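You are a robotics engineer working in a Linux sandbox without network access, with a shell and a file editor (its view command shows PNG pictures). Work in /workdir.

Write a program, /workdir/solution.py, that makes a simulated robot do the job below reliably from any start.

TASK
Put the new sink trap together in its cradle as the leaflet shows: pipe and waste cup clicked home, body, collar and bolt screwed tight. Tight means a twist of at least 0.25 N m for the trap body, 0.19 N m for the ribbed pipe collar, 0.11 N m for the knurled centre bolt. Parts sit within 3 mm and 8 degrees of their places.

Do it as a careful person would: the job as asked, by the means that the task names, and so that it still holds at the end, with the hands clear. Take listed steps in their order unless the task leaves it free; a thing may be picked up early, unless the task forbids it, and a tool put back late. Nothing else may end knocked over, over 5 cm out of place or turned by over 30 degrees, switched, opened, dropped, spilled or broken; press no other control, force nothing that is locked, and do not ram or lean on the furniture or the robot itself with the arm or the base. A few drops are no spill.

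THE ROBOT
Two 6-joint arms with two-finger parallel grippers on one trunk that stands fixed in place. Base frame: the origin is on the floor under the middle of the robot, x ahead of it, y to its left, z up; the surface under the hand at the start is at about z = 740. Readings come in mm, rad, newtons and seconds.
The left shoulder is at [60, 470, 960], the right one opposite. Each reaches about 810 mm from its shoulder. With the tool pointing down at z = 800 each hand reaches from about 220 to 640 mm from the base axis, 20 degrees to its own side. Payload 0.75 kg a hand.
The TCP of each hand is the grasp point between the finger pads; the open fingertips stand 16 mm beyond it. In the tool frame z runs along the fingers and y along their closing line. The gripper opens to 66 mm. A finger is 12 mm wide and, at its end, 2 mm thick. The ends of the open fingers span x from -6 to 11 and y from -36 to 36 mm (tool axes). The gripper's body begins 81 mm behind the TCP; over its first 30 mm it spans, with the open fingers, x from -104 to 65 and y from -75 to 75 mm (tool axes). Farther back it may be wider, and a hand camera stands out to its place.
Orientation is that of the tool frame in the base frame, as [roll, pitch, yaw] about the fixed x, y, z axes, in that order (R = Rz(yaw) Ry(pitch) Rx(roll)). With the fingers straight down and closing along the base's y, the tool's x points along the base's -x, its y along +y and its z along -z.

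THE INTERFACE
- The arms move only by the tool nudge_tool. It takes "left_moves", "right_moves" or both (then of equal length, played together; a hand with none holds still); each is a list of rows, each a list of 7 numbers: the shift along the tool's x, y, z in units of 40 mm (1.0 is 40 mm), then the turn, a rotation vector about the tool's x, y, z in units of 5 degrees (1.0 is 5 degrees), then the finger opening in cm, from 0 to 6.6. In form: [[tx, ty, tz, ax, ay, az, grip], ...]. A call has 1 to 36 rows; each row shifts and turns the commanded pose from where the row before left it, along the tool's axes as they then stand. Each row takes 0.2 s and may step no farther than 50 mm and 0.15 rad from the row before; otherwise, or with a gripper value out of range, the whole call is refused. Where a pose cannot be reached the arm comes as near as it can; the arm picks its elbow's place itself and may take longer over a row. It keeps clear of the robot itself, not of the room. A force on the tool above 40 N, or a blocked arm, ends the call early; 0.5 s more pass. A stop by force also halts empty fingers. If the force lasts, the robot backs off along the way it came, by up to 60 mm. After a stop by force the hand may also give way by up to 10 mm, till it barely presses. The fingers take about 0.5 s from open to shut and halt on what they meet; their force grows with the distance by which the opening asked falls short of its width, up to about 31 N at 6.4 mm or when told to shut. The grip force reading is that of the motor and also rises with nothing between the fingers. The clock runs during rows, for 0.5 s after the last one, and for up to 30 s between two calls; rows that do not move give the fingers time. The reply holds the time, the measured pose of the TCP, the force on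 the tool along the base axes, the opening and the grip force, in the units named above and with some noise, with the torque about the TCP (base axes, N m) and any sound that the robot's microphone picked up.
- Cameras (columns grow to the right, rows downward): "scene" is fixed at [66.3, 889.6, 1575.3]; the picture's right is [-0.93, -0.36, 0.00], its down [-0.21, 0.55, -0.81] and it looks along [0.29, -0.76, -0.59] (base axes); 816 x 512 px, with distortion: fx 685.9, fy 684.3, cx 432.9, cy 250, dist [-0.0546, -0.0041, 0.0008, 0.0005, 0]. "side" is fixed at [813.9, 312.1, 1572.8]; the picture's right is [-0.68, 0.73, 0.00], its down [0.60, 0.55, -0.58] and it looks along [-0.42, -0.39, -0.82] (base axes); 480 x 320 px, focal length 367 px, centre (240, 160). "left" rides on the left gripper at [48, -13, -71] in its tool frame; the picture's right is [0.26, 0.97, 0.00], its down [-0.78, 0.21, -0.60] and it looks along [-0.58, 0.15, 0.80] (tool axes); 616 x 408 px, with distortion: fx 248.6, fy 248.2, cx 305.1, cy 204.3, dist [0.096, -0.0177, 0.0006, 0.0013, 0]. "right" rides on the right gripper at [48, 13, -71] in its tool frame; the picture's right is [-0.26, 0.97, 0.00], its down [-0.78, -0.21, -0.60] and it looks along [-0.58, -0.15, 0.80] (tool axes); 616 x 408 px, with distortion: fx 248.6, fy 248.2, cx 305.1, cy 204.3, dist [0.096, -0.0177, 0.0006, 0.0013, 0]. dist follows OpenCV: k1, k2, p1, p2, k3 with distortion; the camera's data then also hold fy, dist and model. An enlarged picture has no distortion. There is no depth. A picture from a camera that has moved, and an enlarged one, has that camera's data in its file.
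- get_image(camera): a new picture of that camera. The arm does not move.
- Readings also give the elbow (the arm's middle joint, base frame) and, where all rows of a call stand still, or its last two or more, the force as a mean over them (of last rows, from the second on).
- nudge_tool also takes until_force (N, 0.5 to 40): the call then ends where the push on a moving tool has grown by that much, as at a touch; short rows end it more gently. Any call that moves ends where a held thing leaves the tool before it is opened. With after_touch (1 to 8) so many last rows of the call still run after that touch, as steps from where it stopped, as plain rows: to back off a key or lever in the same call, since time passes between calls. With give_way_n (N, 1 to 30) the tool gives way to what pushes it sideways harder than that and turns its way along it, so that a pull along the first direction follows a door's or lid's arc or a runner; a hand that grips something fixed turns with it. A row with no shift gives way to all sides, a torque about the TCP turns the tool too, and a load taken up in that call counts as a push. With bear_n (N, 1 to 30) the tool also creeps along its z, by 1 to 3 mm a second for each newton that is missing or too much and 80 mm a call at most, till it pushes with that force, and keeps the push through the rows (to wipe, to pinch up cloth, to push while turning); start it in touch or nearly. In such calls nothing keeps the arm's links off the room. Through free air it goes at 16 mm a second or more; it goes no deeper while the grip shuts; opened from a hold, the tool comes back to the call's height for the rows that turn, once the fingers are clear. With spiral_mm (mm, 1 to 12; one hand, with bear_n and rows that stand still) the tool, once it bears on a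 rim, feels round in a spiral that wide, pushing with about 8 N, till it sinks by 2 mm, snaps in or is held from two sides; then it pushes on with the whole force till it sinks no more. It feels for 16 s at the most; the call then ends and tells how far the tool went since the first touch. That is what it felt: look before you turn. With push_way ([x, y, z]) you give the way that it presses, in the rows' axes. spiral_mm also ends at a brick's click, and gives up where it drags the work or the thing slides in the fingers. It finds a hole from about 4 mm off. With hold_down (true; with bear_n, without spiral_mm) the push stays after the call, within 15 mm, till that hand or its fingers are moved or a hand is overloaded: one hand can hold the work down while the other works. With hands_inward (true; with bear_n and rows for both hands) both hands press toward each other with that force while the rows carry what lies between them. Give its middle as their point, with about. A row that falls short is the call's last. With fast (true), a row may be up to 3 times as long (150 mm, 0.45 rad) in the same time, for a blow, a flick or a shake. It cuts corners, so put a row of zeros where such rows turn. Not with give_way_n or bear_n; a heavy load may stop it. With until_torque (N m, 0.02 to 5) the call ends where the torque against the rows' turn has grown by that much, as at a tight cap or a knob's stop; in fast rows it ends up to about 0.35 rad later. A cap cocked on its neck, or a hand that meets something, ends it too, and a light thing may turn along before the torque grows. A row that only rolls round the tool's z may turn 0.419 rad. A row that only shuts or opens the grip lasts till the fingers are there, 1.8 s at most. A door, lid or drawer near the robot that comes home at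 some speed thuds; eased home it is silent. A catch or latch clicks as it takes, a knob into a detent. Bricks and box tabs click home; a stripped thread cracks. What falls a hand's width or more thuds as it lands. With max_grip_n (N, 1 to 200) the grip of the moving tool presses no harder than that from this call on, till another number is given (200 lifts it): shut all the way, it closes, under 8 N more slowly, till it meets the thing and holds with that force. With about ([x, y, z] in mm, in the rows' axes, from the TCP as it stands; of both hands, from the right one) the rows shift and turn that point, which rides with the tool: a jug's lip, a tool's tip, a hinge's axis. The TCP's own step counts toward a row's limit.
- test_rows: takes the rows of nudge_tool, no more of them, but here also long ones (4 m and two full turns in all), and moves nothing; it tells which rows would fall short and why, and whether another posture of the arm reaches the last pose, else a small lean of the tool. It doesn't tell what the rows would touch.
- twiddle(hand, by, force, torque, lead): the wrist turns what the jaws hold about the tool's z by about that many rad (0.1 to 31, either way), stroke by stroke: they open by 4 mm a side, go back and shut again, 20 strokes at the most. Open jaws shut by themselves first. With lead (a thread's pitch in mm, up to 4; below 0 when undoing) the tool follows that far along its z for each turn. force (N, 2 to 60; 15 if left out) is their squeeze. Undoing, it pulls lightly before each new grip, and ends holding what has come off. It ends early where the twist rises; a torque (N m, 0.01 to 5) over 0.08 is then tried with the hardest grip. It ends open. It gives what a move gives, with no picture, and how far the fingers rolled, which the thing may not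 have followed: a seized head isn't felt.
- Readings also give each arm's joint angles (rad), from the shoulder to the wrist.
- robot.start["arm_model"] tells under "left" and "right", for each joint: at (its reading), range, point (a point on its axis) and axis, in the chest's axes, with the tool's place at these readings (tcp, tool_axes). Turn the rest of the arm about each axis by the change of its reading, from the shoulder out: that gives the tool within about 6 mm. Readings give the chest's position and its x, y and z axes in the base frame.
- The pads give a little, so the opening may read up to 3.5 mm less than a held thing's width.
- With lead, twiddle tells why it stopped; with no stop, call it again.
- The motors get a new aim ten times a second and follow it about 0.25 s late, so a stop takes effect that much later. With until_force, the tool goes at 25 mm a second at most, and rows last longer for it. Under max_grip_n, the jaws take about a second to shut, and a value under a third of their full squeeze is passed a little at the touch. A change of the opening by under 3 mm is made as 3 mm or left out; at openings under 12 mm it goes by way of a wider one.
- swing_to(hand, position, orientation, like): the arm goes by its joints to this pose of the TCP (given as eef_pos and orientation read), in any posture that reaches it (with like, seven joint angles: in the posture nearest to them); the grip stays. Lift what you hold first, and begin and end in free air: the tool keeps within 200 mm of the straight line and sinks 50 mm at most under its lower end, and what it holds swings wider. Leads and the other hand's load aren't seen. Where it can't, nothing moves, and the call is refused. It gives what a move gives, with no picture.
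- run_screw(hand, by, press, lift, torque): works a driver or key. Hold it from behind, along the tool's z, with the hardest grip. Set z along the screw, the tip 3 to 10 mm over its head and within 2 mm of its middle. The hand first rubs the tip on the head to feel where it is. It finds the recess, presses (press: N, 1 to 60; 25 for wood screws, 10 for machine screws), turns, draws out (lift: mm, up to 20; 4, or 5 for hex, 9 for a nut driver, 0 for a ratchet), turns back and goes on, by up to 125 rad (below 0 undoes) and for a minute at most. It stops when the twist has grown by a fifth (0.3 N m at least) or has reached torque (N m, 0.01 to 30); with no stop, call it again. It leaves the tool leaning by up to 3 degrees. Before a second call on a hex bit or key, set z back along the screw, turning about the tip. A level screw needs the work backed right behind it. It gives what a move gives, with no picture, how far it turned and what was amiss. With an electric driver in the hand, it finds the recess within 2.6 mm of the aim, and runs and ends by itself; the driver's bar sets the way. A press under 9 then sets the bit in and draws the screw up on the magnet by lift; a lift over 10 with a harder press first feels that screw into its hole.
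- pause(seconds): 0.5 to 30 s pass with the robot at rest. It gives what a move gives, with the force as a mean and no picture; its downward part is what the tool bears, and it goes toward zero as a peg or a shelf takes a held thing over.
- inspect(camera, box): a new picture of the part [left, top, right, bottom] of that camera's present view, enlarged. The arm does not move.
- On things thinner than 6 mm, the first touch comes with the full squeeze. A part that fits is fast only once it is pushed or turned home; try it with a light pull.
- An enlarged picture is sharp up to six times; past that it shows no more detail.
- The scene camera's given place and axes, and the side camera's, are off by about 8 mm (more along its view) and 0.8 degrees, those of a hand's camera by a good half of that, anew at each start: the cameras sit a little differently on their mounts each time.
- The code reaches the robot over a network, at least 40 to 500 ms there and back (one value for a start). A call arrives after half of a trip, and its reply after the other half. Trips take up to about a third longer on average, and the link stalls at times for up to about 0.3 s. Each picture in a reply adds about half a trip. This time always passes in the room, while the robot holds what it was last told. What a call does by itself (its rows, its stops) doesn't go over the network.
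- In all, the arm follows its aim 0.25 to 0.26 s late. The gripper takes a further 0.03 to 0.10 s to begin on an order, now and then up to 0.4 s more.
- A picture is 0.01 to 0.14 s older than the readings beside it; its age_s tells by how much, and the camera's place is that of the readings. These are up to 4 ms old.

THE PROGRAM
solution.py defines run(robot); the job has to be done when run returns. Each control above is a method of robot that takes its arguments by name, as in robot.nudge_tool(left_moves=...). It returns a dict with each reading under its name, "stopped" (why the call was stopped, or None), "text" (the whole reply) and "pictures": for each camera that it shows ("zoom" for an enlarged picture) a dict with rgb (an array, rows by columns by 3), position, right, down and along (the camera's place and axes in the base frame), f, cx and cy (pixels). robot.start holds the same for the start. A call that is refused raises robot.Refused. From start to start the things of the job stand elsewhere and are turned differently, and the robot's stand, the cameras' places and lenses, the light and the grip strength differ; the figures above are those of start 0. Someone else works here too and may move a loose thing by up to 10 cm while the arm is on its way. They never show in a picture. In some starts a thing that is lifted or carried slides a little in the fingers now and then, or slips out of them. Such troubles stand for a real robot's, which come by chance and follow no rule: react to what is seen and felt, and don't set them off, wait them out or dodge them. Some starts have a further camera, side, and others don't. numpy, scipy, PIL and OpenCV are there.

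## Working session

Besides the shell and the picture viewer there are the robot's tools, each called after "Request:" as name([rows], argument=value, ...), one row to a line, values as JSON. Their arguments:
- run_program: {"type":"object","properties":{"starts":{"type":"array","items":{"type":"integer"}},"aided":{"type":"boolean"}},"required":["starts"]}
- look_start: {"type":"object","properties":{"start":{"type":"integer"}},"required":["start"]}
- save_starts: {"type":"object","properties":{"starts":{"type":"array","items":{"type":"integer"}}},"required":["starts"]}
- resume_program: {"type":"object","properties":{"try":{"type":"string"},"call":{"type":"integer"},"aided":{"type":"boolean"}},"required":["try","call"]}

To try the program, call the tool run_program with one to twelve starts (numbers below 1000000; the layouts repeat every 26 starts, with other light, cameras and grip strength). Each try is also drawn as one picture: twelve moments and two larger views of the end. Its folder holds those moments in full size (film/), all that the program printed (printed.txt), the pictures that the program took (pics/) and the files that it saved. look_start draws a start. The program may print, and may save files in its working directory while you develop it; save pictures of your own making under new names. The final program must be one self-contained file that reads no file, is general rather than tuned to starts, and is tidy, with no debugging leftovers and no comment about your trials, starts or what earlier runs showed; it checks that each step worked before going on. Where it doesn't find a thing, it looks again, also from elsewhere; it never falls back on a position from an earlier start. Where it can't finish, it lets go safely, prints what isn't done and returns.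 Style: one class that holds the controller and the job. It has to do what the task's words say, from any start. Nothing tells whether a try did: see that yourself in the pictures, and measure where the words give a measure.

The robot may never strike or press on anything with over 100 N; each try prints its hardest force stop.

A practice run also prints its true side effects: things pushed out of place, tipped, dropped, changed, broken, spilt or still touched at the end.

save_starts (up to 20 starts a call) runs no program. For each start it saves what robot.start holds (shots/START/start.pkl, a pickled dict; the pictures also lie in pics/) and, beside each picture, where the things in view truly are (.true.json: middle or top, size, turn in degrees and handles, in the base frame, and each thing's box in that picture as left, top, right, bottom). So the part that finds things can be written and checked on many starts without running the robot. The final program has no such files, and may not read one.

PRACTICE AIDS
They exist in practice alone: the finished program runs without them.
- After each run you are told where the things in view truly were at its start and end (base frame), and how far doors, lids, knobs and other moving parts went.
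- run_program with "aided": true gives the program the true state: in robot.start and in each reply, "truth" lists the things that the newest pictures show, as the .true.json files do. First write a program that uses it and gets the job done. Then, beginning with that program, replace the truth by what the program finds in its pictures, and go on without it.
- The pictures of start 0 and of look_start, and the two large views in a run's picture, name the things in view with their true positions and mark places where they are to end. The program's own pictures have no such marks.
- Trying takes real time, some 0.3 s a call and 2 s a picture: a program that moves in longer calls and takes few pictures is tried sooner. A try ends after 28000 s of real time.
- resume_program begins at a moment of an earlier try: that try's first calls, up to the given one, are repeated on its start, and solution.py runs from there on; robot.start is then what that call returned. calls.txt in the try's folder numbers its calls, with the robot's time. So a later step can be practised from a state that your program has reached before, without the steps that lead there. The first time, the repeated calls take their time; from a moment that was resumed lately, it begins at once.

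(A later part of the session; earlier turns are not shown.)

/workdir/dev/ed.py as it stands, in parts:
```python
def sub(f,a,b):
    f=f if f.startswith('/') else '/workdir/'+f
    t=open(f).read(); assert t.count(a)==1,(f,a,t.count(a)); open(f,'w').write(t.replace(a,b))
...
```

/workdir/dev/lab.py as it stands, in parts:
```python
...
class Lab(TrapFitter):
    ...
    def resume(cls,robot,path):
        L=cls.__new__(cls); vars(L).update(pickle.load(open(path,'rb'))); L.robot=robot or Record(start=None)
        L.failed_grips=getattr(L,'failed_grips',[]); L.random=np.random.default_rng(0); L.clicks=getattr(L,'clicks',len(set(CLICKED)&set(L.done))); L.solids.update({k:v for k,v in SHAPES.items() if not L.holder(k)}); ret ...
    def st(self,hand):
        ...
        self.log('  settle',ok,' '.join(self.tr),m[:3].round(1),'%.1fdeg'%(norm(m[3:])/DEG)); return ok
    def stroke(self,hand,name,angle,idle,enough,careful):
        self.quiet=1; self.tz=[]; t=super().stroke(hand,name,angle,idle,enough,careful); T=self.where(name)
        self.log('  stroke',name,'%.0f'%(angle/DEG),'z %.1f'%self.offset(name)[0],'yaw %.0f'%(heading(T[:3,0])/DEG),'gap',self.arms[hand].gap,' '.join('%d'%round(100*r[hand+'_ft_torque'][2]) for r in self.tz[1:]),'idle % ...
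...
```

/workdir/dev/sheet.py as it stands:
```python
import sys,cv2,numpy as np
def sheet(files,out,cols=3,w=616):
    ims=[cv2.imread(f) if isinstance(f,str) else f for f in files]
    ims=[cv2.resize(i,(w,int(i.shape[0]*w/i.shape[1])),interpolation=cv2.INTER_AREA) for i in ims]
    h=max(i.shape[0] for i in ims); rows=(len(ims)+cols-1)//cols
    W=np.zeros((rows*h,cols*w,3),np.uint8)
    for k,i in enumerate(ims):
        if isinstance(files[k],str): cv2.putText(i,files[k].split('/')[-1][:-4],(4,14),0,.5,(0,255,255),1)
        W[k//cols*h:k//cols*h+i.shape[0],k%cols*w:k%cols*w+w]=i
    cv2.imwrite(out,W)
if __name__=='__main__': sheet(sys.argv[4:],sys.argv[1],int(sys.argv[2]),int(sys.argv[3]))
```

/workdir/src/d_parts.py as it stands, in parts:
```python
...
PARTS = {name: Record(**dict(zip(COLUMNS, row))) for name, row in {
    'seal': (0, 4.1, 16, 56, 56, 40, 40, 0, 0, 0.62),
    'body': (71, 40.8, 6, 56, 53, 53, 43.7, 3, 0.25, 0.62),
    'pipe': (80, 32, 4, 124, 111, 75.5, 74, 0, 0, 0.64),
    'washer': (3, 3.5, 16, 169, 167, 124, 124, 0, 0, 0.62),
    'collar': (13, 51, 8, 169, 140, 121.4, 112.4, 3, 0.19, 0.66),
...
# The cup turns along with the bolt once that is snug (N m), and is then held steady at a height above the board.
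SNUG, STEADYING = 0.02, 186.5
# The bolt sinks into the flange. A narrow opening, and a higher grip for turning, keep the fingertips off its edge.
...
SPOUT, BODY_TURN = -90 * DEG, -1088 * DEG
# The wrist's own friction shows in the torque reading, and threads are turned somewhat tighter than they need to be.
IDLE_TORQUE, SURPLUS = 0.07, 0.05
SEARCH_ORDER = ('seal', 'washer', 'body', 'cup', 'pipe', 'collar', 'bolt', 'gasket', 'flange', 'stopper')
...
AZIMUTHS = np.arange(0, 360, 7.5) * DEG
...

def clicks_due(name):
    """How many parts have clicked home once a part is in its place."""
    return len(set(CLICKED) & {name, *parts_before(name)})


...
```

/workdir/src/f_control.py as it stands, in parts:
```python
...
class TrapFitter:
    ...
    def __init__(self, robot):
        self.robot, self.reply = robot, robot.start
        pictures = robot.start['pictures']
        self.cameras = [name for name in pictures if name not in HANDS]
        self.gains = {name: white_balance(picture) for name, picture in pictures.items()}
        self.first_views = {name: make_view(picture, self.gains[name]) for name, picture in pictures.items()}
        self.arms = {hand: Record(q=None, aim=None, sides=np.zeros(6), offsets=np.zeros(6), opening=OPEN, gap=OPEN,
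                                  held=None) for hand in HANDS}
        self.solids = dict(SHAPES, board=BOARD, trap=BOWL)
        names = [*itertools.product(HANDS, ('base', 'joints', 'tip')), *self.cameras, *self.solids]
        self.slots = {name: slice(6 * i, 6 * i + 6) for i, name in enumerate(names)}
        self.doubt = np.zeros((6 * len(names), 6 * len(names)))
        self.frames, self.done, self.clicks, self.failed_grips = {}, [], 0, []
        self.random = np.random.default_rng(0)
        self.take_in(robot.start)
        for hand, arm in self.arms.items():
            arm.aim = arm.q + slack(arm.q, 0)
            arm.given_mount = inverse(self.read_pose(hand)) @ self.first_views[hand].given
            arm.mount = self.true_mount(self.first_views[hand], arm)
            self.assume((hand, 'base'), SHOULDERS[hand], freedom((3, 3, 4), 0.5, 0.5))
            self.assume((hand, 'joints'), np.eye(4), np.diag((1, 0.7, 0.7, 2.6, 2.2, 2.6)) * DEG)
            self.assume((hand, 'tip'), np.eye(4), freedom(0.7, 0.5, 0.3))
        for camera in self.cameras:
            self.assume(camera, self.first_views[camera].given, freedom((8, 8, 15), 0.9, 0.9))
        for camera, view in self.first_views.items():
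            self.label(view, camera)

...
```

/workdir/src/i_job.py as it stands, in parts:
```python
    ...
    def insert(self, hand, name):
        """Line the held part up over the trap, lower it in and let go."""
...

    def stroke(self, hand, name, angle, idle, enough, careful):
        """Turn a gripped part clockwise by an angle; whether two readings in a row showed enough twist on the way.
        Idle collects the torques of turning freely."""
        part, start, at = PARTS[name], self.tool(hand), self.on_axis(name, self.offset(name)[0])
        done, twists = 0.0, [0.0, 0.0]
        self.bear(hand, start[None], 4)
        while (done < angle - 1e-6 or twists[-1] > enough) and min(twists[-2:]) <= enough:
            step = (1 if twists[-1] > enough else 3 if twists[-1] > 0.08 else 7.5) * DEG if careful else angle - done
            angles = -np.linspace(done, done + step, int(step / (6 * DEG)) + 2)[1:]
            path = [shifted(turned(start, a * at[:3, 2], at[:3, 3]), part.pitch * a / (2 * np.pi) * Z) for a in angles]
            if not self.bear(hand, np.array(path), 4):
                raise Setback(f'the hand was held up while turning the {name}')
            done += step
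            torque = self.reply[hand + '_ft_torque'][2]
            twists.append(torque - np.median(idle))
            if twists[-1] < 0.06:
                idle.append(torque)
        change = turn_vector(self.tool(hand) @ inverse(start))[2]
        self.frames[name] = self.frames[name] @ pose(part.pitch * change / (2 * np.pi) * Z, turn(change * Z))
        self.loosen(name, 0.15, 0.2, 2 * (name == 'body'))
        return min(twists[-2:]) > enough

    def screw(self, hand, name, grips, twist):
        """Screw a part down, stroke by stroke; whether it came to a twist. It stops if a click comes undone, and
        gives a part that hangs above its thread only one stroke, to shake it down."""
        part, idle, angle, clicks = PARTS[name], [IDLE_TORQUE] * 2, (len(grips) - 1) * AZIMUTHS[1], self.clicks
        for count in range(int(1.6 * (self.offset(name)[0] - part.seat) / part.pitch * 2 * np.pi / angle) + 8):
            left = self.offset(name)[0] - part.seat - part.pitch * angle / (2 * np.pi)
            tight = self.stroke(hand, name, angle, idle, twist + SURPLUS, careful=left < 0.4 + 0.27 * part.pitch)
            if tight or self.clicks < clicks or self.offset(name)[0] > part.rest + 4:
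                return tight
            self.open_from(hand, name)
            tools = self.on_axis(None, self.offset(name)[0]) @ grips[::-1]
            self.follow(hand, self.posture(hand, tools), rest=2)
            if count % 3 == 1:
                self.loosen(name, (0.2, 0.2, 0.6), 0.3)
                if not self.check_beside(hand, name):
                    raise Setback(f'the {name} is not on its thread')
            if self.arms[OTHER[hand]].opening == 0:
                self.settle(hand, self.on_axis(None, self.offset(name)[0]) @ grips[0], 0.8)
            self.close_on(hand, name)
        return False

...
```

```bash
cd /workdir; grep "REC\|stroke\|!" runs/076_start167/log.txt | awk '/REC/{f=1} f' | cut -c12-140 | sed 's/REC //; s/flange/fl/' | cut -c1-100
```

```text
run hand -179.9 bolt -43.0 cup -116.0 fl -25.0 rel 73 Tz -0.06 axis -0.074 other -0.03 gf 31.2 [-2.7
run hand 173.2 bolt -50.0 cup -116.0 fl -25.0 rel 66 Tz 0.09 axis 0.121 other 0.00 gf 31.0 [5.6, 5.0
run hand 165.8 bolt -58.0 cup -116.0 fl -25.0 rel 58 Tz 0.03 axis 0.058 other 0.01 gf 31.7 [5.1, 4.2
run hand 158.3 bolt -65.0 cup -116.0 fl -26.0 rel 51 Tz 0.07 axis 0.098 other 0.03 gf 31.1 [5.1, 3.8
run hand 150.6 bolt -73.0 cup -116.0 fl -26.0 rel 43 Tz 0.08 axis 0.104 other 0.00 gf 31.1 [5.6, 3.8
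run hand 143.1 bolt -81.0 cup -116.0 fl -26.0 rel 35 Tz 0.05 axis 0.056 other 0.03 gf 30.9 [3.6, 4.7
run hand 135.4 bolt -88.0 cup -116.0 fl -26.0 rel 28 Tz 0.02 axis 0.032 other -0.01 gf 30.7 [4.9, 4.
run hand 127.5 bolt -96.0 cup -116.0 fl -26.0 rel 20 Tz 0.05 axis 0.059 other -0.05 gf 31.6 [-1.7, -
run hand 119.9 bolt -104.0 cup -116.0 fl -26.0 rel 12 Tz 0.08 axis 0.086 other 0.00 gf 30.3 [-1.5, -
run hand 112.3 bolt -111.0 cup -116.0 fl -26.0 rel 5 Tz 0.12 axis 0.136 other 0.01 gf 30.9 [-1.2, -4
run hand 104.7 bolt -119.0 cup -117.0 fl -26.0 rel -2 Tz 0.09 axis 0.109 other -0.02 gf 31.0 [-1.7, 
run hand 97.3 bolt -126.0 cup -117.0 fl -26.0 rel -9 Tz 0.09 axis 0.115 other 0.02 gf 31.4 [-1.7, -4
run hand 89.8 bolt -134.0 cup -117.0 fl -27.0 rel -17 Tz 0.14 axis 0.179 other -0.01 gf 31.0 [-1.3, 
run hand 89.0 bolt -135.0 cup -118.0 fl -28.0 rel -17 Tz 0.14 axis 0.188 other 0.03 gf 31.5 [-2.3, -
  stroke bolt 90 z 176.7 yaw 14 gap 16.4 9 3 7 8 5 2 5 8 12 9 9 14 14 idle 0.06 True
run hand 165.3 bolt -134.0 cup -117.0 fl -27.0 rel -17 Tz -0.10 axis -0.115 other 0.04 gf 31.0 [-4.1
run hand 158.6 bolt -134.0 cup -117.0 fl -27.0 rel -17 Tz 0.03 axis 0.040 other -0.02 gf 30.9 [5.3, 
run hand 151.4 bolt -134.0 cup -117.0 fl -27.0 rel -17 Tz 0.15 axis 0.158 other -0.10 gf 31.1 [5.2, 
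run hand 143.7 bolt -137.0 cup -117.0 fl -27.0 rel -20 Tz 0.28 axis 0.287 other -0.17 gf 30.1 [5.2, 
run hand 142.2 bolt -137.0 cup -117.0 fl -27.0 rel -20 Tz 0.19 axis 0.190 other -0.18 gf 31.2 [-2.6,
run hand 139.4 bolt -138.0 cup -117.0 fl -27.0 rel -21 Tz 0.24 axis 0.241 other -0.19 gf 30.7 [-2.8,
run hand 138.6 bolt -139.0 cup -117.0 fl -27.0 rel -22 Tz 0.19 axis 0.192 other -0.18 gf 31.1 [2.6, 
run hand 135.5 bolt -139.0 cup -117.0 fl -27.0 rel -22 Tz 0.20 axis 0.200 other -0.18 gf 31.6 [4.4, 
run hand 132.4 bolt -139.0 cup -117.0 fl -27.0 rel -22 Tz 0.20 axis 0.200 other -0.12 gf 30.9 [3.8, 
run hand 129.2 bolt -140.0 cup -117.0 fl -27.0 rel -23 Tz 0.17 axis 0.174 other -0.14 gf 31.3 [-3.9,
run hand 126.2 bolt -140.0 cup -117.0 fl -27.0 rel -23 Tz 0.16 axis 0.167 other -0.08 gf 31.9 [-3.1,
run hand 123.0 bolt -140.0 cup -117.0 fl -27.0 rel -23 Tz 0.15 axis 0.153 other -0.10 gf 31.2 [-4.4,
run hand 115.2 bolt -140.0 cup -117.0 fl -27.0 rel -23 Tz 0.15 axis 0.164 other -0.09 gf 31.1 [-2.0,
run hand 108.5 bolt -141.0 cup -117.0 fl -27.0 rel -24 Tz 0.27 axis 0.285 other -0.15 gf 31.2 [-2.8,
run hand 107.3 bolt -141.0 cup -117.0 fl -27.0 rel -24 Tz 0.23 axis 0.248 other -0.21 gf 31.1 [-4.0,
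  stroke bolt 52 z 176.5 yaw -44 gap 16.1 3 15 28 19 24 19 20 20 17 16 15 15 27 23 idle 0.07 False
run hand 164.9 bolt -141.0 cup -117.0 fl -27.0 rel -24 Tz -0.05 axis -0.051 other 0.01 gf 27.8 [0.0,
run hand 158.3 bolt -141.0 cup -117.0 fl -28.0 rel -24 Tz 0.13 axis 0.137 other -0.08 gf 28.3 [5.6, 
run hand 150.5 bolt -142.0 cup -117.0 fl -28.0 rel -25 Tz 0.11 axis 0.115 other -0.08 gf 28.0 [5.3, 
run hand 143.3 bolt -142.0 cup -117.0 fl -28.0 rel -25 Tz 0.18 axis 0.187 other -0.17 gf 27.5 [5.3, 
run hand 140.0 bolt -142.0 cup -117.0 fl -28.0 rel -25 Tz 0.21 axis 0.211 other -0.21 gf 27.1 [2.0, 
run hand 137.1 bolt -142.0 cup -117.0 fl -28.0 rel -25 Tz 0.23 axis 0.237 other -0.19 gf 27.2 [-1.7,
run hand 133.7 bolt -142.0 cup -117.0 fl -28.0 rel -25 Tz 0.14 axis 0.144 other -0.12 gf 27.5 [-5.2,
run hand 126.1 bolt -143.0 cup -117.0 fl -28.0 rel -26 Tz 0.14 axis 0.151 other -0.12 gf 27.9 [-3.1,
run hand 118.5 bolt -143.0 cup -117.0 fl -28.0 rel -26 Tz 0.13 axis 0.143 other -0.07 gf 27.6 [-2.3,
run hand 111.0 bolt -143.0 cup -117.0 fl -28.0 rel -26 Tz 0.23 axis 0.247 other -0.13 gf 27.3 [-3.7,
  stroke bolt 52 z 176.3 yaw -98 gap 16.4 13 11 18 21 23 14 14 13 23 idle 0.07 False
run hand 165.4 bolt -143.0 cup -117.0 fl -28.0 rel -26 Tz 0.01 axis 0.010 other -0.03 gf 28.9 [3.2, 
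run hand 158.9 bolt -144.0 cup -118.0 fl -28.0 rel -26 Tz 0.18 axis 0.197 other -0.11 gf 29.9 [7.3, 
run hand 155.9 bolt -144.0 cup -118.0 fl -28.0 rel -26 Tz 0.19 axis 0.197 other -0.11 gf 30.3 [5.7, 
run hand 152.8 bolt -144.0 cup -118.0 fl -28.0 rel -26 Tz 0.16 axis 0.172 other -0.10 gf 29.9 [5.5, 
run hand 149.8 bolt -144.0 cup -118.0 fl -28.0 rel -26 Tz 0.13 axis 0.139 other -0.12 gf 29.5 [5.1, 
run hand 142.2 bolt -144.0 cup -118.0 fl -28.0 rel -26 Tz 0.20 axis 0.206 other -0.08 gf 29.0 [6.0, 
run hand 139.1 bolt -144.0 cup -118.0 fl -28.0 rel -26 Tz 0.22 axis 0.220 other -0.19 gf 29.0 [2.2, 
run hand 136.3 bolt -145.0 cup -118.0 fl -28.0 rel -27 Tz 0.27 axis 0.273 other -0.23 gf 29.3 [3.3, 
run hand 135.2 bolt -145.0 cup -118.0 fl -28.0 rel -27 Tz 0.25 axis 0.255 other -0.23 gf 29.0 [1.5, 
  stroke bolt 52 z 176.2 yaw -128 gap 16.4 18 19 16 13 20 22 27 25 idle 0.07 True
more hand 165.3 bolt -145.0 cup -117.0 fl -28.0 rel -28 Tz -0.02 axis -0.034 other -0.06 gf 31.2 [-4
more hand 162.9 bolt -146.0 cup -118.0 fl -28.0 rel -28 Tz 0.24 axis 0.251 other -0.10 gf 31.1 [6.8,
more hand 160.2 bolt -146.0 cup -118.0 fl -28.0 rel -28 Tz 0.27 axis 0.279 other -0.15 gf 31.1 [5.6,
more hand 156.9 bolt -146.0 cup -118.0 fl -29.0 rel -28 Tz 0.25 axis 0.266 other -0.11 gf 31.5 [6.4,
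more hand 154.2 bolt -146.0 cup -118.0 fl -29.0 rel -28 Tz 0.18 axis 0.193 other -0.13 gf 31.0 [4.8,
more hand 150.7 bolt -146.0 cup -117.0 fl -28.0 rel -29 Tz 0.17 axis 0.183 other -0.13 gf 31.4 [4.8,
more hand 147.7 bolt -146.0 cup -117.0 fl -29.0 rel -29 Tz 0.13 axis 0.142 other -0.08 gf 31.2 [6.1,
more hand 144.4 bolt -146.0 cup -117.0 fl -28.0 rel -29 Tz 0.08 axis 0.083 other -0.04 gf 31.0 [3.8,
more hand 141.5 bolt -146.0 cup -117.0 fl -28.0 rel -29 Tz 0.06 axis 0.070 other 0.00 gf 31.6 [6.4, 
more hand 138.5 bolt -147.0 cup -117.0 fl -28.0 rel -30 Tz 0.19 axis 0.190 other -0.14 gf 30.4 [3.6,
more hand 135.6 bolt -147.0 cup -117.0 fl -29.0 rel -30 Tz 0.20 axis 0.202 other -0.15 gf 31.0 [4.3,
more hand 132.9 bolt -147.0 cup -117.0 fl -29.0 rel -30 Tz 0.25 axis 0.253 other -0.20 gf 30.8 [3.0,
more hand 129.4 bolt -147.0 cup -117.0 fl -29.0 rel -30 Tz 0.27 axis 0.280 other -0.20 gf 30.5 [-4.5
more hand 126.5 bolt -148.0 cup -117.0 fl -29.0 rel -31 Tz 0.16 axis 0.172 other -0.15 gf 31.3 [-5.5
more hand 123.2 bolt -148.0 cup -117.0 fl -29.0 rel -31 Tz 0.16 axis 0.171 other -0.07 gf 30.4 [-3.7
more hand 120.1 bolt -148.0 cup -117.0 fl -29.0 rel -31 Tz 0.14 axis 0.152 other -0.13 gf 31.0 [-3.0
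more hand 117.1 bolt -148.0 cup -117.0 fl -29.0 rel -31 Tz 0.18 axis 0.193 other -0.06 gf 31.0 [-2.7
more hand 114.3 bolt -148.0 cup -117.0 fl -29.0 rel -31 Tz 0.14 axis 0.152 other -0.05 gf 31.1 [-3.2
more hand 165.2 bolt -148.0 cup -117.0 fl -29.0 rel -31 Tz -0.01 axis -0.013 other 0.02 gf 28.7 [-0.
more hand 163.3 bolt -149.0 cup -118.0 fl -29.0 rel -31 Tz 0.26 axis 0.270 other -0.13 gf 28.5 [6.5,
more hand 160.2 bolt -149.0 cup -118.0 fl -29.0 rel -31 Tz 0.29 axis 0.301 other -0.16 gf 28.8 [6.1,
more hand 157.2 bolt -149.0 cup -118.0 fl -29.0 rel -31 Tz 0.22 axis 0.228 other -0.12 gf 28.9 [6.1,
more hand 154.2 bolt -149.0 cup -118.0 fl -29.0 rel -31 Tz 0.25 axis 0.255 other -0.20 gf 29.2 [4.0,
more hand 150.9 bolt -150.0 cup -118.0 fl -29.0 rel -32 Tz 0.12 axis 0.125 other -0.15 gf 29.7 [5.8,
more hand 147.7 bolt -150.0 cup -118.0 fl -29.0 rel -32 Tz 0.13 axis 0.139 other -0.11 gf 29.4 [5.0,
more hand 144.6 bolt -150.0 cup -118.0 fl -29.0 rel -32 Tz 0.10 axis 0.106 other -0.10 gf 29.0 [5.4,
more hand 141.2 bolt -150.0 cup -118.0 fl -29.0 rel -32 Tz 0.03 axis 0.028 other -0.04 gf 28.6 [3.7,
more hand 138.7 bolt -150.0 cup -118.0 fl -29.0 rel -32 Tz 0.09 axis 0.091 other -0.10 gf 28.4 [4.2,
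more hand 135.4 bolt -150.0 cup -117.0 fl -29.0 rel -33 Tz 0.14 axis 0.138 other -0.15 gf 28.6 [-6.2
more hand 132.7 bolt -150.0 cup -117.0 fl -29.0 rel -33 Tz 0.23 axis 0.234 other -0.20 gf 28.1 [-5.3
more hand 129.7 bolt -150.0 cup -117.0 fl -29.0 rel -33 Tz 0.29 axis 0.294 other -0.20 gf 28.5 [-2.8
more hand 126.2 bolt -151.0 cup -118.0 fl -29.0 rel -33 Tz 0.17 axis 0.175 other -0.09 gf 27.8 [-4.0
more hand 123.2 bolt -151.0 cup -118.0 fl -29.0 rel -33 Tz 0.09 axis 0.103 other -0.10 gf 29.4 [-3.0
more hand 120.3 bolt -151.0 cup -118.0 fl -29.0 rel -33 Tz 0.21 axis 0.222 other -0.10 gf 29.5 [-2.6
more hand 117.0 bolt -151.0 cup -118.0 fl -29.0 rel -33 Tz 0.14 axis 0.156 other -0.12 gf 29.7 [-3.3
more hand 114.1 bolt -151.0 cup -118.0 fl -29.0 rel -33 Tz 0.16 axis 0.177 other -0.10 gf 28.7 [-2.4
free hand 164.9 bolt nan cup nan fl nan rel nan Tz 0.00 axis -0.015 other 0.00 gf 0.1 [-5.9, -3.8, -
free hand 162.1 bolt nan cup nan fl nan rel nan Tz 0.05 axis 0.075 other -0.01 gf 0.0 [6.5, 5.0, 0.3
free hand 159.0 bolt nan cup nan fl nan rel nan Tz 0.06 axis 0.085 other 0.00 gf 0.1 [6.3, 5.7, 1.1]
free hand 156.1 bolt nan cup nan fl nan rel nan Tz 0.02 axis 0.037 other -0.05 gf 0.0 [5.4, 3.8, 0.1
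free hand 152.9 bolt nan cup nan fl nan rel nan Tz 0.02 axis 0.029 other -0.04 gf 0.1 [6.3, 5.4, -0.
free hand 150.1 bolt nan cup nan fl nan rel nan Tz 0.02 axis 0.032 other 0.00 gf 0.0 [6.2, 4.3, 0.5]
free hand 147.3 bolt nan cup nan fl nan rel nan Tz 0.00 axis 0.008 other 0.00 gf 0.1 [6.0, 4.7, 1.6]
free hand 144.1 bolt nan cup nan fl nan rel nan Tz 0.04 axis 0.050 other -0.02 gf 0.0 [5.5, 5.3, 0.9
free hand 141.2 bolt nan cup nan fl nan rel nan Tz 0.00 axis 0.008 other 0.00 gf 0.0 [6.6, 4.9, 0.3]
free hand 137.7 bolt nan cup nan fl nan rel nan Tz 0.03 axis 0.037 other -0.03 gf 0.0 [5.4, 5.4, 0.5
free hand 134.9 bolt nan cup nan fl nan rel nan Tz 0.00 axis 0.005 other 0.00 gf 0.0 [3.5, 2.8, -2.2
free hand 132.1 bolt nan cup nan fl nan rel nan Tz 0.00 axis 0.001 other 0.00 gf 0.1 [1.3, 1.2, -1.8
free hand 128.8 bolt nan cup nan fl nan rel nan Tz 0.00 axis 0.003 other -0.01 gf 0.0 [1.9, 1.5, -1.
free hand 125.9 bolt nan cup nan fl nan rel nan Tz 0.02 axis 0.016 other 0.01 gf 0.1 [-3.7, -5.2, -0
free hand 123.0 bolt nan cup nan fl nan rel nan Tz 0.03 axis 0.025 other 0.02 gf 0.2 [-4.0, -4.1, -0
free hand 120.1 bolt nan cup nan fl nan rel nan Tz 0.07 axis 0.072 other 0.01 gf 0.1 [-4.0, -5.1, -0
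free hand 116.7 bolt nan cup nan fl nan rel nan Tz 0.02 axis 0.027 other 0.04 gf 0.1 [-4.0, -5.5, -0
free hand 113.9 bolt nan cup nan fl nan rel nan Tz 0.03 axis 0.031 other 0.01 gf 0.1 [-4.5, -5.7, -0
free hand 164.9 bolt nan cup nan fl nan rel nan Tz 0.04 axis 0.051 other 0.02 gf 0.0 [3.6, 2.3, 1.2]
free hand 162.3 bolt nan cup nan fl nan rel nan Tz 0.06 axis 0.076 other -0.01 gf 0.1 [5.2, 4.1, 1.0
free hand 159.2 bolt nan cup nan fl nan rel nan Tz 0.05 axis 0.065 other 0.01 gf 0.1 [6.5, 5.4, 1.0]
free hand 156.3 bolt nan cup nan fl nan rel nan Tz 0.00 axis 0.009 other 0.04 gf 0.0 [6.5, 5.5, 1.4]
free hand 153.1 bolt nan cup nan fl nan rel nan Tz 0.04 axis 0.054 other -0.03 gf 0.1 [6.8, 5.0, 0.8
free hand 150.4 bolt nan cup nan fl nan rel nan Tz 0.04 axis 0.052 other 0.00 gf 0.1 [5.5, 4.6, 0.9]
free hand 147.1 bolt nan cup nan fl nan rel nan Tz 0.01 axis 0.020 other -0.01 gf 0.1 [6.3, 5.0, 0.4
free hand 144.3 bolt nan cup nan fl nan rel nan Tz 0.02 axis 0.027 other 0.01 gf 0.0 [5.1, 4.2, 0.1]
free hand 141.4 bolt nan cup nan fl nan rel nan Tz 0.01 axis 0.012 other 0.00 gf 0.0 [6.1, 5.4, 0.2]
free hand 138.1 bolt nan cup nan fl nan rel nan Tz 0.02 axis 0.027 other -0.02 gf 0.0 [5.8, 4.6, -0.
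free hand 135.1 bolt nan cup nan fl nan rel nan Tz 0.01 axis 0.010 other -0.02 gf 0.1 [2.7, 2.4, -0.
free hand 131.9 bolt nan cup nan fl nan rel nan Tz 0.03 axis 0.033 other -0.02 gf 0.1 [-4.2, -4.3, -
free hand 129.2 bolt nan cup nan fl nan rel nan Tz 0.00 axis 0.003 other 0.01 gf 0.1 [-4.6, -5.1, -1
free hand 126.1 bolt nan cup nan fl nan rel nan Tz 0.01 axis 0.020 other 0.00 gf 0.1 [-3.5, -5.0, -1
free hand 122.9 bolt nan cup nan fl nan rel nan Tz -0.01 axis -0.001 other 0.02 gf 0.0 [-4.2, -5.5, 
free hand 120.2 bolt nan cup nan fl nan rel nan Tz 0.06 axis 0.062 other 0.02 gf 0.1 [-4.3, -4.6, -1
free hand 116.9 bolt nan cup nan fl nan rel nan Tz 0.04 axis 0.041 other 0.00 gf 0.0 [-3.9, -3.8, -1
free hand 114.2 bolt nan cup nan fl nan rel nan Tz 0.06 axis 0.061 other 0.02 gf 0.1 [-4.3, -4.5, -1
```

```bash
cd /workdir && python - <<'E'
import sys; sys.path.insert(0,'dev')
from ed import *
f='src/i_job.py'
sub(f,'''    def stroke(self, hand, name, angle, idle, enough, careful):
        """Turn a gripped part clockwise by an angle; whether two readings in a row showed enough twist on the way.
        Idle collects the torques of turning freely."""''','''    def stroke(self, hand, name, angle, enough, careful):
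        """Turn a gripped part clockwise by an angle; whether two readings in a row showed enough twist on the way."""''')
sub(f,"and min(twists[-2:]) <= enough:","and np.mean(twists[-2:]) <= enough:")
sub(f,"twists.append(torque - np.median(idle))","twists.append(torque - np.median(self.idle_torques))")
sub(f,"                idle.append(torque)","                self.idle_torques.append(torque)")
sub(f,"        return min(twists[-2:]) > enough","        return np.mean(twists[-2:]) > enough")
sub(f,"part, idle, angle, clicks = PARTS[name], [IDLE_TORQUE] * 2, (len(grips) - 1) * AZIMUTHS[1], self.clicks","part, angle, clicks = PARTS[name], (len(grips) - 1) * AZIMUTHS[1], self.clicks")
sub(f,"self.stroke(hand, name, angle, idle, twist + SURPLUS, careful","self.stroke(hand, name, angle, SURPLUS * twist, careful")
sub('src/f_control.py',"""        self.random = np.random""","""        self.idle_torques = [IDLE_TORQUE] * 2
        self.random = np.random""")
sub('src/d_parts.py',"""# The wrist's own friction shows in the torque reading, and threads are turned somewhat tighter than they need to be.
IDLE_TORQUE, SURPLUS = 0.07, 0.05""","""# The wrist's own friction shows in the torque reading (N m), so threads get their twist so many times over.
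IDLE_TORQUE, SURPLUS = 0.07, 1.45""")
sub('src/d_parts.py',"SNUG, STEADYING = 0.02, 186.5","SNUG, STEADYING = 0.05, 186.5")
sub('dev/lab.py',"def stroke(self,hand,name,angle,idle,enough,careful):","def stroke(self,hand,name,angle,enough,careful):")
sub('dev/lab.py',"super().stroke(hand,name,angle,idle,enough,careful)","super().stroke(hand,name,angle,enough,careful)")
sub('dev/lab.py',"np.median(idle)","np.median(self.idle_torques)")
sub('dev/lab.py',"L.failed_grips=getattr","L.idle_torques=getattr(L,'idle_torques',[.07]*9); L.failed_grips=getattr")
E
grep -n "def stroke" -A22 src/i_job.py; cp dev/logged.py solution.py
```

```text
305:    def stroke(self, hand, name, angle, enough, careful):
306-        """Turn a gripped part clockwise by an angle; whether two readings in a row showed enough twist on the way."""
307-        part, start, at = PARTS[name], self.tool(hand), self.on_axis(name, self.offset(name)[0])
308-        done, twists = 0.0, [0.0, 0.0]
309-        self.bear(hand, start[None], 4)
310-        while (done < angle - 1e-6 or twists[-1] > enough) and np.mean(twists[-2:]) <= enough:
311-            step = (1 if twists[-1] > enough else 3 if twists[-1] > 0.08 else 7.5) * DEG if careful else angle - done
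312-            angles = -np.linspace(done, done + step, int(step / (6 * DEG)) + 2)[1:]
313-            path = [shifted(turned(start, a * at[:3, 2], at[:3, 3]), part.pitch * a / (2 * np.pi) * Z) for a in angles]
314-            if not self.bear(hand, np.array(path), 4):
315-                raise Setback(f'the hand was held up while turning the {name}')
316-            done += step
317-            torque = self.reply[hand + '_ft_torque'][2]
318-            twists.append(torque - np.median(self.idle_torques))
319-            if twists[-1] < 0.06:
320-                self.idle_torques.append(torque)
321-        change = turn_vector(self.tool(hand) @ inverse(start))[2]
322-        self.frames[name] = self.frames[name] @ pose(part.pitch * change / (2 * np.pi) * Z, turn(change * Z))
323-        self.loosen(name, 0.15, 0.2, 2 * (name == 'body'))
324-        return np.mean(twists[-2:]) > enough
325-
326-    def screw(self, hand, name, grips, twist):
327-        """Screw a part down, stroke by stroke; whether it came to a twist. It stops if a click comes undone, and
```

```bash
cd /workdir && python - <<'E'
import sys; sys.path.insert(0,'dev')
from ed import *
f='src/i_job.py'
sub(f,"self.stroke(hand, name, angle, SURPLUS * twist, careful","self.stroke(hand, name, angle, with_surplus(twist), careful")
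sub('src/d_parts.py',"""# The wrist's own friction shows in the torque reading (N m), so threads get their twist so many times over.
IDLE_TORQUE, SURPLUS = 0.07, 1.45""","""# The wrist's own friction shows in the torque reading (N m).
IDLE_TORQUE = 0.07""")
sub('src/d_parts.py',"""def clicks_due(name):""","""def with_surplus(twist):
    \"\"\"The twist to turn a thread to, so that it is tight whatever the readings' ripple.\"\"\"
    return twist + min(0.45 * twist, 0.075)


def clicks_due(name):""")
E
grep -n '.\{121,\}' src/*.py | cut -c1-200
```

```text
(no output)
```

Request:
run_program(starts=[174,177,178,181,193,194])

```text
start 174: the program ran to its end; ended at 1575 s after 902 calls; force stops 0; side effects: none; picture: runs/077_start174/film.png
truly, at the start (base frame, mm): red bowl seal middle [400.0, 235.0, 761.0], turned -90.0 degrees; blue pipe washer middle [535.0, 255.0, 762.0], turned -90.0 degrees; black waste gasket middle [395.0, -80.0, 761.0], turned -90.0 degrees; waste flange middle [434.0, -229.0, 757.0], turned -65.0 degrees; domed stopper middle [526.0, -199.0, 761.0], turned -107.0 degrees; trap body middle [361.0, 374.0, 790.0], turned 116.0 degrees; tail pipe middle [585.0, 351.0, 797.0], turned 178.0 degrees; ribbed pipe collar middle [451.0, 9.0, 761.0], turned -118.0 degrees; waste cup middle [349.0, 44.0, 773.0], turned 95.0 degrees; knurled centre bolt middle [552.0, -90.0, 770.0], turned 31.0 degrees; trap bowl middle [525.0, 95.0, 778.0], turned -90.0 degrees; teal trap board middle [480.0, 95.0, 755.0], turned -90.0 degrees
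truly, at the end (base frame, mm): red bowl seal middle [524.0, 96.0, 792.0], turned -157.0 degrees; blue pipe washer middle [525.0, 96.0, 877.0], turned -123.0 degrees; black waste gasket middle [524.0, 95.0, 948.0], turned -50.0 degrees; waste flange middle [525.0, 96.0, 945.0], turned -108.0 degrees; domed stopper middle [525.0, 96.0, 966.0], turned -136.0 degrees; trap body middle [524.0, 81.0, 834.0], turned -92.0 degrees; tail pipe middle [525.0, 96.0, 872.0], turned 152.0 degrees; ribbed pipe collar middle [525.0, 96.0, 874.0], turned -113.0 degrees; waste cup middle [525.0, 96.0, 925.0], turned 79.0 degrees; knurled centre bolt middle [525.0, 96.0, 947.0], turned 82.0 degrees
10 done; Setback: the body is not where it was. cpu 160

start 177: the program ran to its end; ended at 1724 s after 899 calls; force stops 0; side effects: none; picture: runs/077_start177/film.png
truly, at the start (base frame, mm): red bowl seal middle [400.0, 85.0, 761.0], turned -90.0 degrees; blue pipe washer middle [535.0, 105.0, 762.0], turned -90.0 degrees; black waste gasket middle [395.0, -230.0, 761.0], turned -90.0 degrees; waste flange middle [432.0, -384.0, 757.0], turned -9.0 degrees; domed stopper middle [542.0, -152.0, 761.0], turned -163.0 degrees; trap body middle [516.0, 295.0, 790.0], turned -42.0 degrees; tail pipe middle [531.0, 166.0, 797.0], turned 2.0 degrees; ribbed pipe collar middle [427.0, -40.0, 761.0], turned 25.0 degrees; waste cup middle [326.0, -103.0, 773.0], turned 63.0 degrees; knurled centre bolt middle [637.0, -131.0, 770.0], turned 167.0 degrees; trap bowl middle [525.0, -55.0, 778.0], turned -90.0 degrees; teal trap board middle [480.0, -55.0, 755.0], turned -90.0 degrees
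truly, at the end (base frame, mm): red bowl seal middle [525.0, -56.0, 792.0], turned -128.0 degrees; blue pipe washer middle [524.0, -56.0, 877.0], turned -147.0 degrees; black waste gasket middle [525.0, -56.0, 948.0], turned -156.0 degrees; waste flange middle [524.0, -56.0, 945.0], turned 87.0 degrees; domed stopper middle [524.0, -55.0, 966.0], turned 167.0 degrees; trap body middle [524.0, -70.0, 834.0], turned -93.0 degrees; tail pipe middle [525.0, -56.0, 872.0], turned 26.0 degrees; ribbed pipe collar middle [525.0, -56.0, 874.0], turned 57.0 degrees; waste cup middle [525.0, -56.0, 925.0], turned 87.0 degrees; knurled centre bolt middle [525.0, -56.0, 947.0], turned 171.0 degrees
10 done; Setback: the seal is not on its way to its seat. cpu 177

start 178: the program ran to its end; ended at 1425 s after 897 calls; force stops 0; side effects: none; picture: runs/077_start178/film.png
truly, at the start (base frame, mm): red bowl seal middle [400.0, 135.0, 761.0], turned -90.0 degrees; blue pipe washer middle [535.0, 155.0, 762.0], turned -90.0 degrees; black waste gasket middle [395.0, -180.0, 761.0], turned -90.0 degrees; waste flange middle [382.0, -74.0, 757.0], turned 151.0 degrees; domed stopper middle [598.0, -131.0, 761.0], turned 55.0 degrees; trap body middle [365.0, 305.0, 790.0], turned -166.0 degrees; tail pipe middle [629.0, 267.0, 797.0], turned 60.0 degrees; ribbed pipe collar middle [310.0, 200.0, 760.0], turned 91.0 degrees; waste cup middle [516.0, -259.0, 773.0], turned 129.0 degrees; knurled centre bolt middle [528.0, -331.0, 770.0], turned -16.0 degrees; trap bowl middle [525.0, -5.0, 778.0], turned -90.0 degrees; teal trap board middle [480.0, -5.0, 755.0], turned -90.0 degrees
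truly, at the end (base frame, mm): red bowl seal middle [526.0, -5.0, 792.0], turned -36.0 degrees; blue pipe washer middle [525.0, -6.0, 877.0], turned -60.0 degrees; black waste gasket middle [525.0, -5.0, 948.0], turned -149.0 degrees; waste flange middle [525.0, -5.0, 945.0], turned 90.0 degrees; domed stopper middle [525.0, -6.0, 966.0], turned 39.0 degrees; trap body middle [524.0, -19.0, 834.0], turned -92.0 degrees; tail pipe middle [525.0, -5.0, 872.0], turned 6.0 degrees; ribbed pipe collar middle [525.0, -5.0, 874.0], turned -145.0 degrees; waste cup middle [525.0, -5.0, 925.0], turned 97.0 degrees; knurled centre bolt middle [525.0, -5.0, 947.0], turned -31.0 degrees
10 done; Setback: the washer did not come up. cpu 211

start 181: the program ran to its end; ended at 1468 s after 981 calls; force stops 0; side effects: none; picture: runs/077_start181/film.png
truly, at the start (base frame, mm): red bowl seal middle [350.0, 235.0, 761.0], turned -90.0 degrees; blue pipe washer middle [485.0, 255.0, 762.0], turned -90.0 degrees; black waste gasket middle [345.0, -80.0, 761.0], turned -90.0 degrees; waste flange middle [426.0, -189.0, 757.0], turned 28.0 degrees; domed stopper middle [543.0, -119.0, 761.0], turned 179.0 degrees; trap body middle [431.0, 436.0, 790.0], turned -4.0 degrees; tail pipe middle [552.0, 346.0, 797.0], turned -46.0 degrees; ribbed pipe collar middle [459.0, -11.0, 761.0], turned -73.0 degrees; waste cup middle [461.0, 179.0, 773.0], turned 84.0 degrees; knurled centre bolt middle [553.0, -186.0, 770.0], turned 179.0 degrees; trap bowl middle [475.0, 95.0, 778.0], turned -90.0 degrees; teal trap board middle [430.0, 95.0, 755.0], turned -90.0 degrees; leaflet middle [756.0, 195.0, 873.0], turned -87.0 degrees
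truly, at the end (base frame, mm): red bowl seal middle [475.0, 96.0, 792.0], turned -122.0 degrees; blue pipe washer middle [475.0, 96.0, 877.0], turned 15.0 degrees; black waste gasket middle [475.0, 96.0, 948.0], turned -55.0 degrees; waste flange middle [475.0, 96.0, 945.0], turned -36.0 degrees; domed stopper middle [475.0, 96.0, 966.0], turned 167.0 degrees; trap body middle [474.0, 81.0, 834.0], turned -92.0 degrees; tail pipe middle [475.0, 96.0, 872.0], turned -77.0 degrees; ribbed pipe collar middle [475.0, 96.0, 874.0], turned -91.0 degrees; waste cup middle [475.0, 96.0, 925.0], turned 67.0 degrees; knurled centre bolt middle [475.0, 96.0, 947.0], turned 143.0 degrees; teal trap board middle [430.0, 95.0, 755.0], turned -90.0 degrees; trap bowl middle [475.0, 96.0, 778.0], turned -92.0 degrees
10 done; Setback: the seal is not on its way to its seat. Setback: the fingers did not close on the washer. Setback: the stopper has left the hand. cpu 172

start 193: the program ran to its end; ended at 1451 s after 707 calls; force stops 0; side effects: none; picture: runs/077_start193/film.png
truly, at the start (base frame, mm): red bowl seal middle [400.0, 135.0, 761.0], turned -90.0 degrees; blue pipe washer middle [535.0, 155.0, 762.0], turned -90.0 degrees; black waste gasket middle [395.0, -180.0, 761.0], turned -90.0 degrees; waste flange middle [308.0, -322.0, 755.0], turned 101.0 degrees; domed stopper middle [605.0, -234.0, 761.0], turned -121.0 degrees; trap body middle [357.0, 271.0, 790.0], turned 81.0 degrees; tail pipe middle [615.0, 146.0, 797.0], turned -31.0 degrees; ribbed pipe collar middle [341.0, -60.0, 761.0], turned 94.0 degrees; waste cup middle [478.0, -168.0, 773.0], turned -176.0 degrees; knurled centre bolt middle [580.0, 69.0, 770.0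], turned -161.0 degrees; teal trap board middle [480.0, -5.0, 755.0], turned -90.0 degrees; trap bowl middle [525.0, -5.0, 778.0], turned -90.0 degrees
truly, at the end (base frame, mm): red bowl seal middle [527.0, -5.0, 792.0], turned -28.0 degrees; blue pipe washer middle [526.0, -5.0, 877.0], turned -137.0 degrees; black waste gasket middle [525.0, -4.0, 948.0], turned -154.0 degrees; waste flange middle [526.0, -5.0, 945.0], turned -25.0 degrees; domed stopper middle [605.0, -234.0, 761.0], turned -121.0 degrees; trap body middle [525.0, -19.0, 834.0], turned -91.0 degrees; tail pipe middle [526.0, -5.0, 872.0], turned -24.0 degrees; ribbed pipe collar middle [526.0, -5.0, 874.0], turned 140.0 degrees; waste cup middle [526.0, -5.0, 925.0], turned -124.0 degrees; knurled centre bolt middle [577.0, 43.0, 759.0], turned 149.0 degrees
8 done; Setback: the arm was stopped on its way. Setback: the flange is not where it was. Setback: the bolt did not come up. Setback: there is no way to take the bolt. Setback: there is no way to take the bolt. Setback: there is no way to take the bolt. Setback: there is no way to take the bolt. Setback: there is no way to take the bolt. Setback: there is no way to take the bolt. Setback: there is no way to take the bolt. Setback: there is no way to take the bolt. Setback: there is no way to take the bo cpu 209

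start 194: the program ran to its end; ended at 1434 s after 927 calls; force stops 0; side effects: none; picture: runs/077_start194/film.png
truly, at the start (base frame, mm): red bowl seal middle [400.0, 235.0, 761.0], turned -90.0 degrees; blue pipe washer middle [535.0, 255.0, 762.0], turned -90.0 degrees; black waste gasket middle [395.0, -80.0, 761.0], turned -90.0 degrees; waste flange middle [448.0, -241.0, 757.0], turned 159.0 degrees; domed stopper middle [536.0, -105.0, 761.0], turned 113.0 degrees; trap body middle [377.0, 125.0, 790.0], turned 24.0 degrees; tail pipe middle [626.0, 109.0, 797.0], turned -86.0 degrees; ribbed pipe collar middle [307.0, 327.0, 760.0], turned -10.0 degrees; waste cup middle [316.0, -53.0, 773.0], turned -70.0 degrees; knurled centre bolt middle [623.0, 208.0, 770.0], turned -83.0 degrees; teal trap board middle [480.0, 95.0, 755.0], turned -90.0 degrees; trap bowl middle [525.0, 95.0, 778.0], turned -90.0 degrees
truly, at the end (base frame, mm): red bowl seal middle [525.0, 96.0, 792.0], turned -37.0 degrees; blue pipe washer middle [525.0, 95.0, 877.0], turned -130.0 degrees; black waste gasket middle [525.0, 96.0, 948.0], turned -63.0 degrees; waste flange middle [525.0, 95.0, 945.0], turned 88.0 degrees; domed stopper middle [525.0, 96.0, 966.0], turned 91.0 degrees; trap body middle [524.0, 81.0, 834.0], turned -92.0 degrees; tail pipe middle [525.0, 96.0, 872.0], turned -87.0 degrees; ribbed pipe collar middle [525.0, 96.0, 874.0], turned -137.0 degrees; waste cup middle [525.0, 95.0, 925.0], turned -62.0 degrees; knurled centre bolt middle [525.0, 95.0, 947.0], turned -122.0 degrees
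10 done; Setback: the body did not come up. Setback: the fingers did not get round the body. cpu 172
```

```bash
cd /workdir; awk '/===== bolt/{f=1} f' runs/077_start193/log.txt | cut -c1-200 | head -24; ls runs/077_start193/*.pkl | tail -30 | head -8; cd runs/077_start193; python ../../dev/sheet.py /tmp/s.jpg 3 600 $(awk '/===== bolt/{f=1} f' log.txt | grep -o '#[0-9]*' | head -6 | tr -d '#' | xargs printf 'dbg_%03d.jpg ')
```

```text
 639  1248 ===== bolt
 639  1248 plan bolt (False,) {} left 2.9 t40
 641  1255   see bolt left 0.80 n114 st0.3 at [55.2 72.7 -0.3] tilt [-0.1  0.2]  #236
 643  1258   see bolt left 0.76 n118 st0.3 at [55.2 72.7 -0.3] tilt [-0.1  0.1]  #237
 645  1261   settle True 0.8/1.2 [0.1 0.  0.2] 0.1deg
 646  1262   shut left bolt gap 16.4 gf 27 F [1.2, -0.8, 2.5] Tz -0.02 tcp [53.4 76.  41.3]
 647  1265   ! stopped in row 5 (left hand): the held thing left the tool; the commanded pose is now the measured one
 648  1265   MISS bolt left 0.00 n57 st0.0 at [54.2 73.5 27.4] tilt [ 0.1 -0.1]  #238
Setback: the bolt did not come up.
 651  1270 RECOVER bolt
 657  1286   see bolt left 0.71 n98 st0.1 at [63.5 63.5  7.4] tilt [-30.1 -48.8]  #239
 657  1286   see bolt left 0.71 n100 st2.7 at [62.6 63.8  8.1] tilt [-30.2 -48.7]  #240
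 657  1286 recognise bolt True 0.24@(31,50)T0 0.10@(0,164)T0 0.16@(186,90)T14 0.42@(43,38)T25 0.06@(1,161)T0 0.16@(209,86)T0 18
 657  1286 ===== bolt
 657  1286 plan bolt (False,) {} NONE
Setback: there is no way to take the bolt.
 657  1286 RECOVER bolt
 659  1292   see bolt left 0.65 n84 st0.1 at [63.7 62.   4.8] tilt [-31.9 -47.4]  #241
 659  1292 recognise bolt True 0.25@(31,50)T0 0.16@(209,86)T0 0.04@(71,-62)T0 0.39@(51,43)T32 0.14@(222,84)T0 0.03@(79,-75)T0 10
 659  1292 ===== bolt
 659  1292 plan bolt (False,) {} NONE
Setback: there is no way to take the bolt.
 659  1292 RECOVER bolt
 665  1310   see bolt left 0.68 n98 st0.1 at [62.7 63.5  7.5] tilt [-30.6 -48.4]  #242
runs/077_start193/at_0470_cup.pkl
runs/077_start193/at_0482_cup_recover.pkl
runs/077_start193/at_0484_cup.pkl
runs/077_start193/at_0539_gasket.pkl
runs/077_start193/at_0567_flange.pkl
runs/077_start193/at_0569_flange_recover.pkl
runs/077_start193/at_0571_flange.pkl
runs/077_start193/at_0639_bolt.pkl
```

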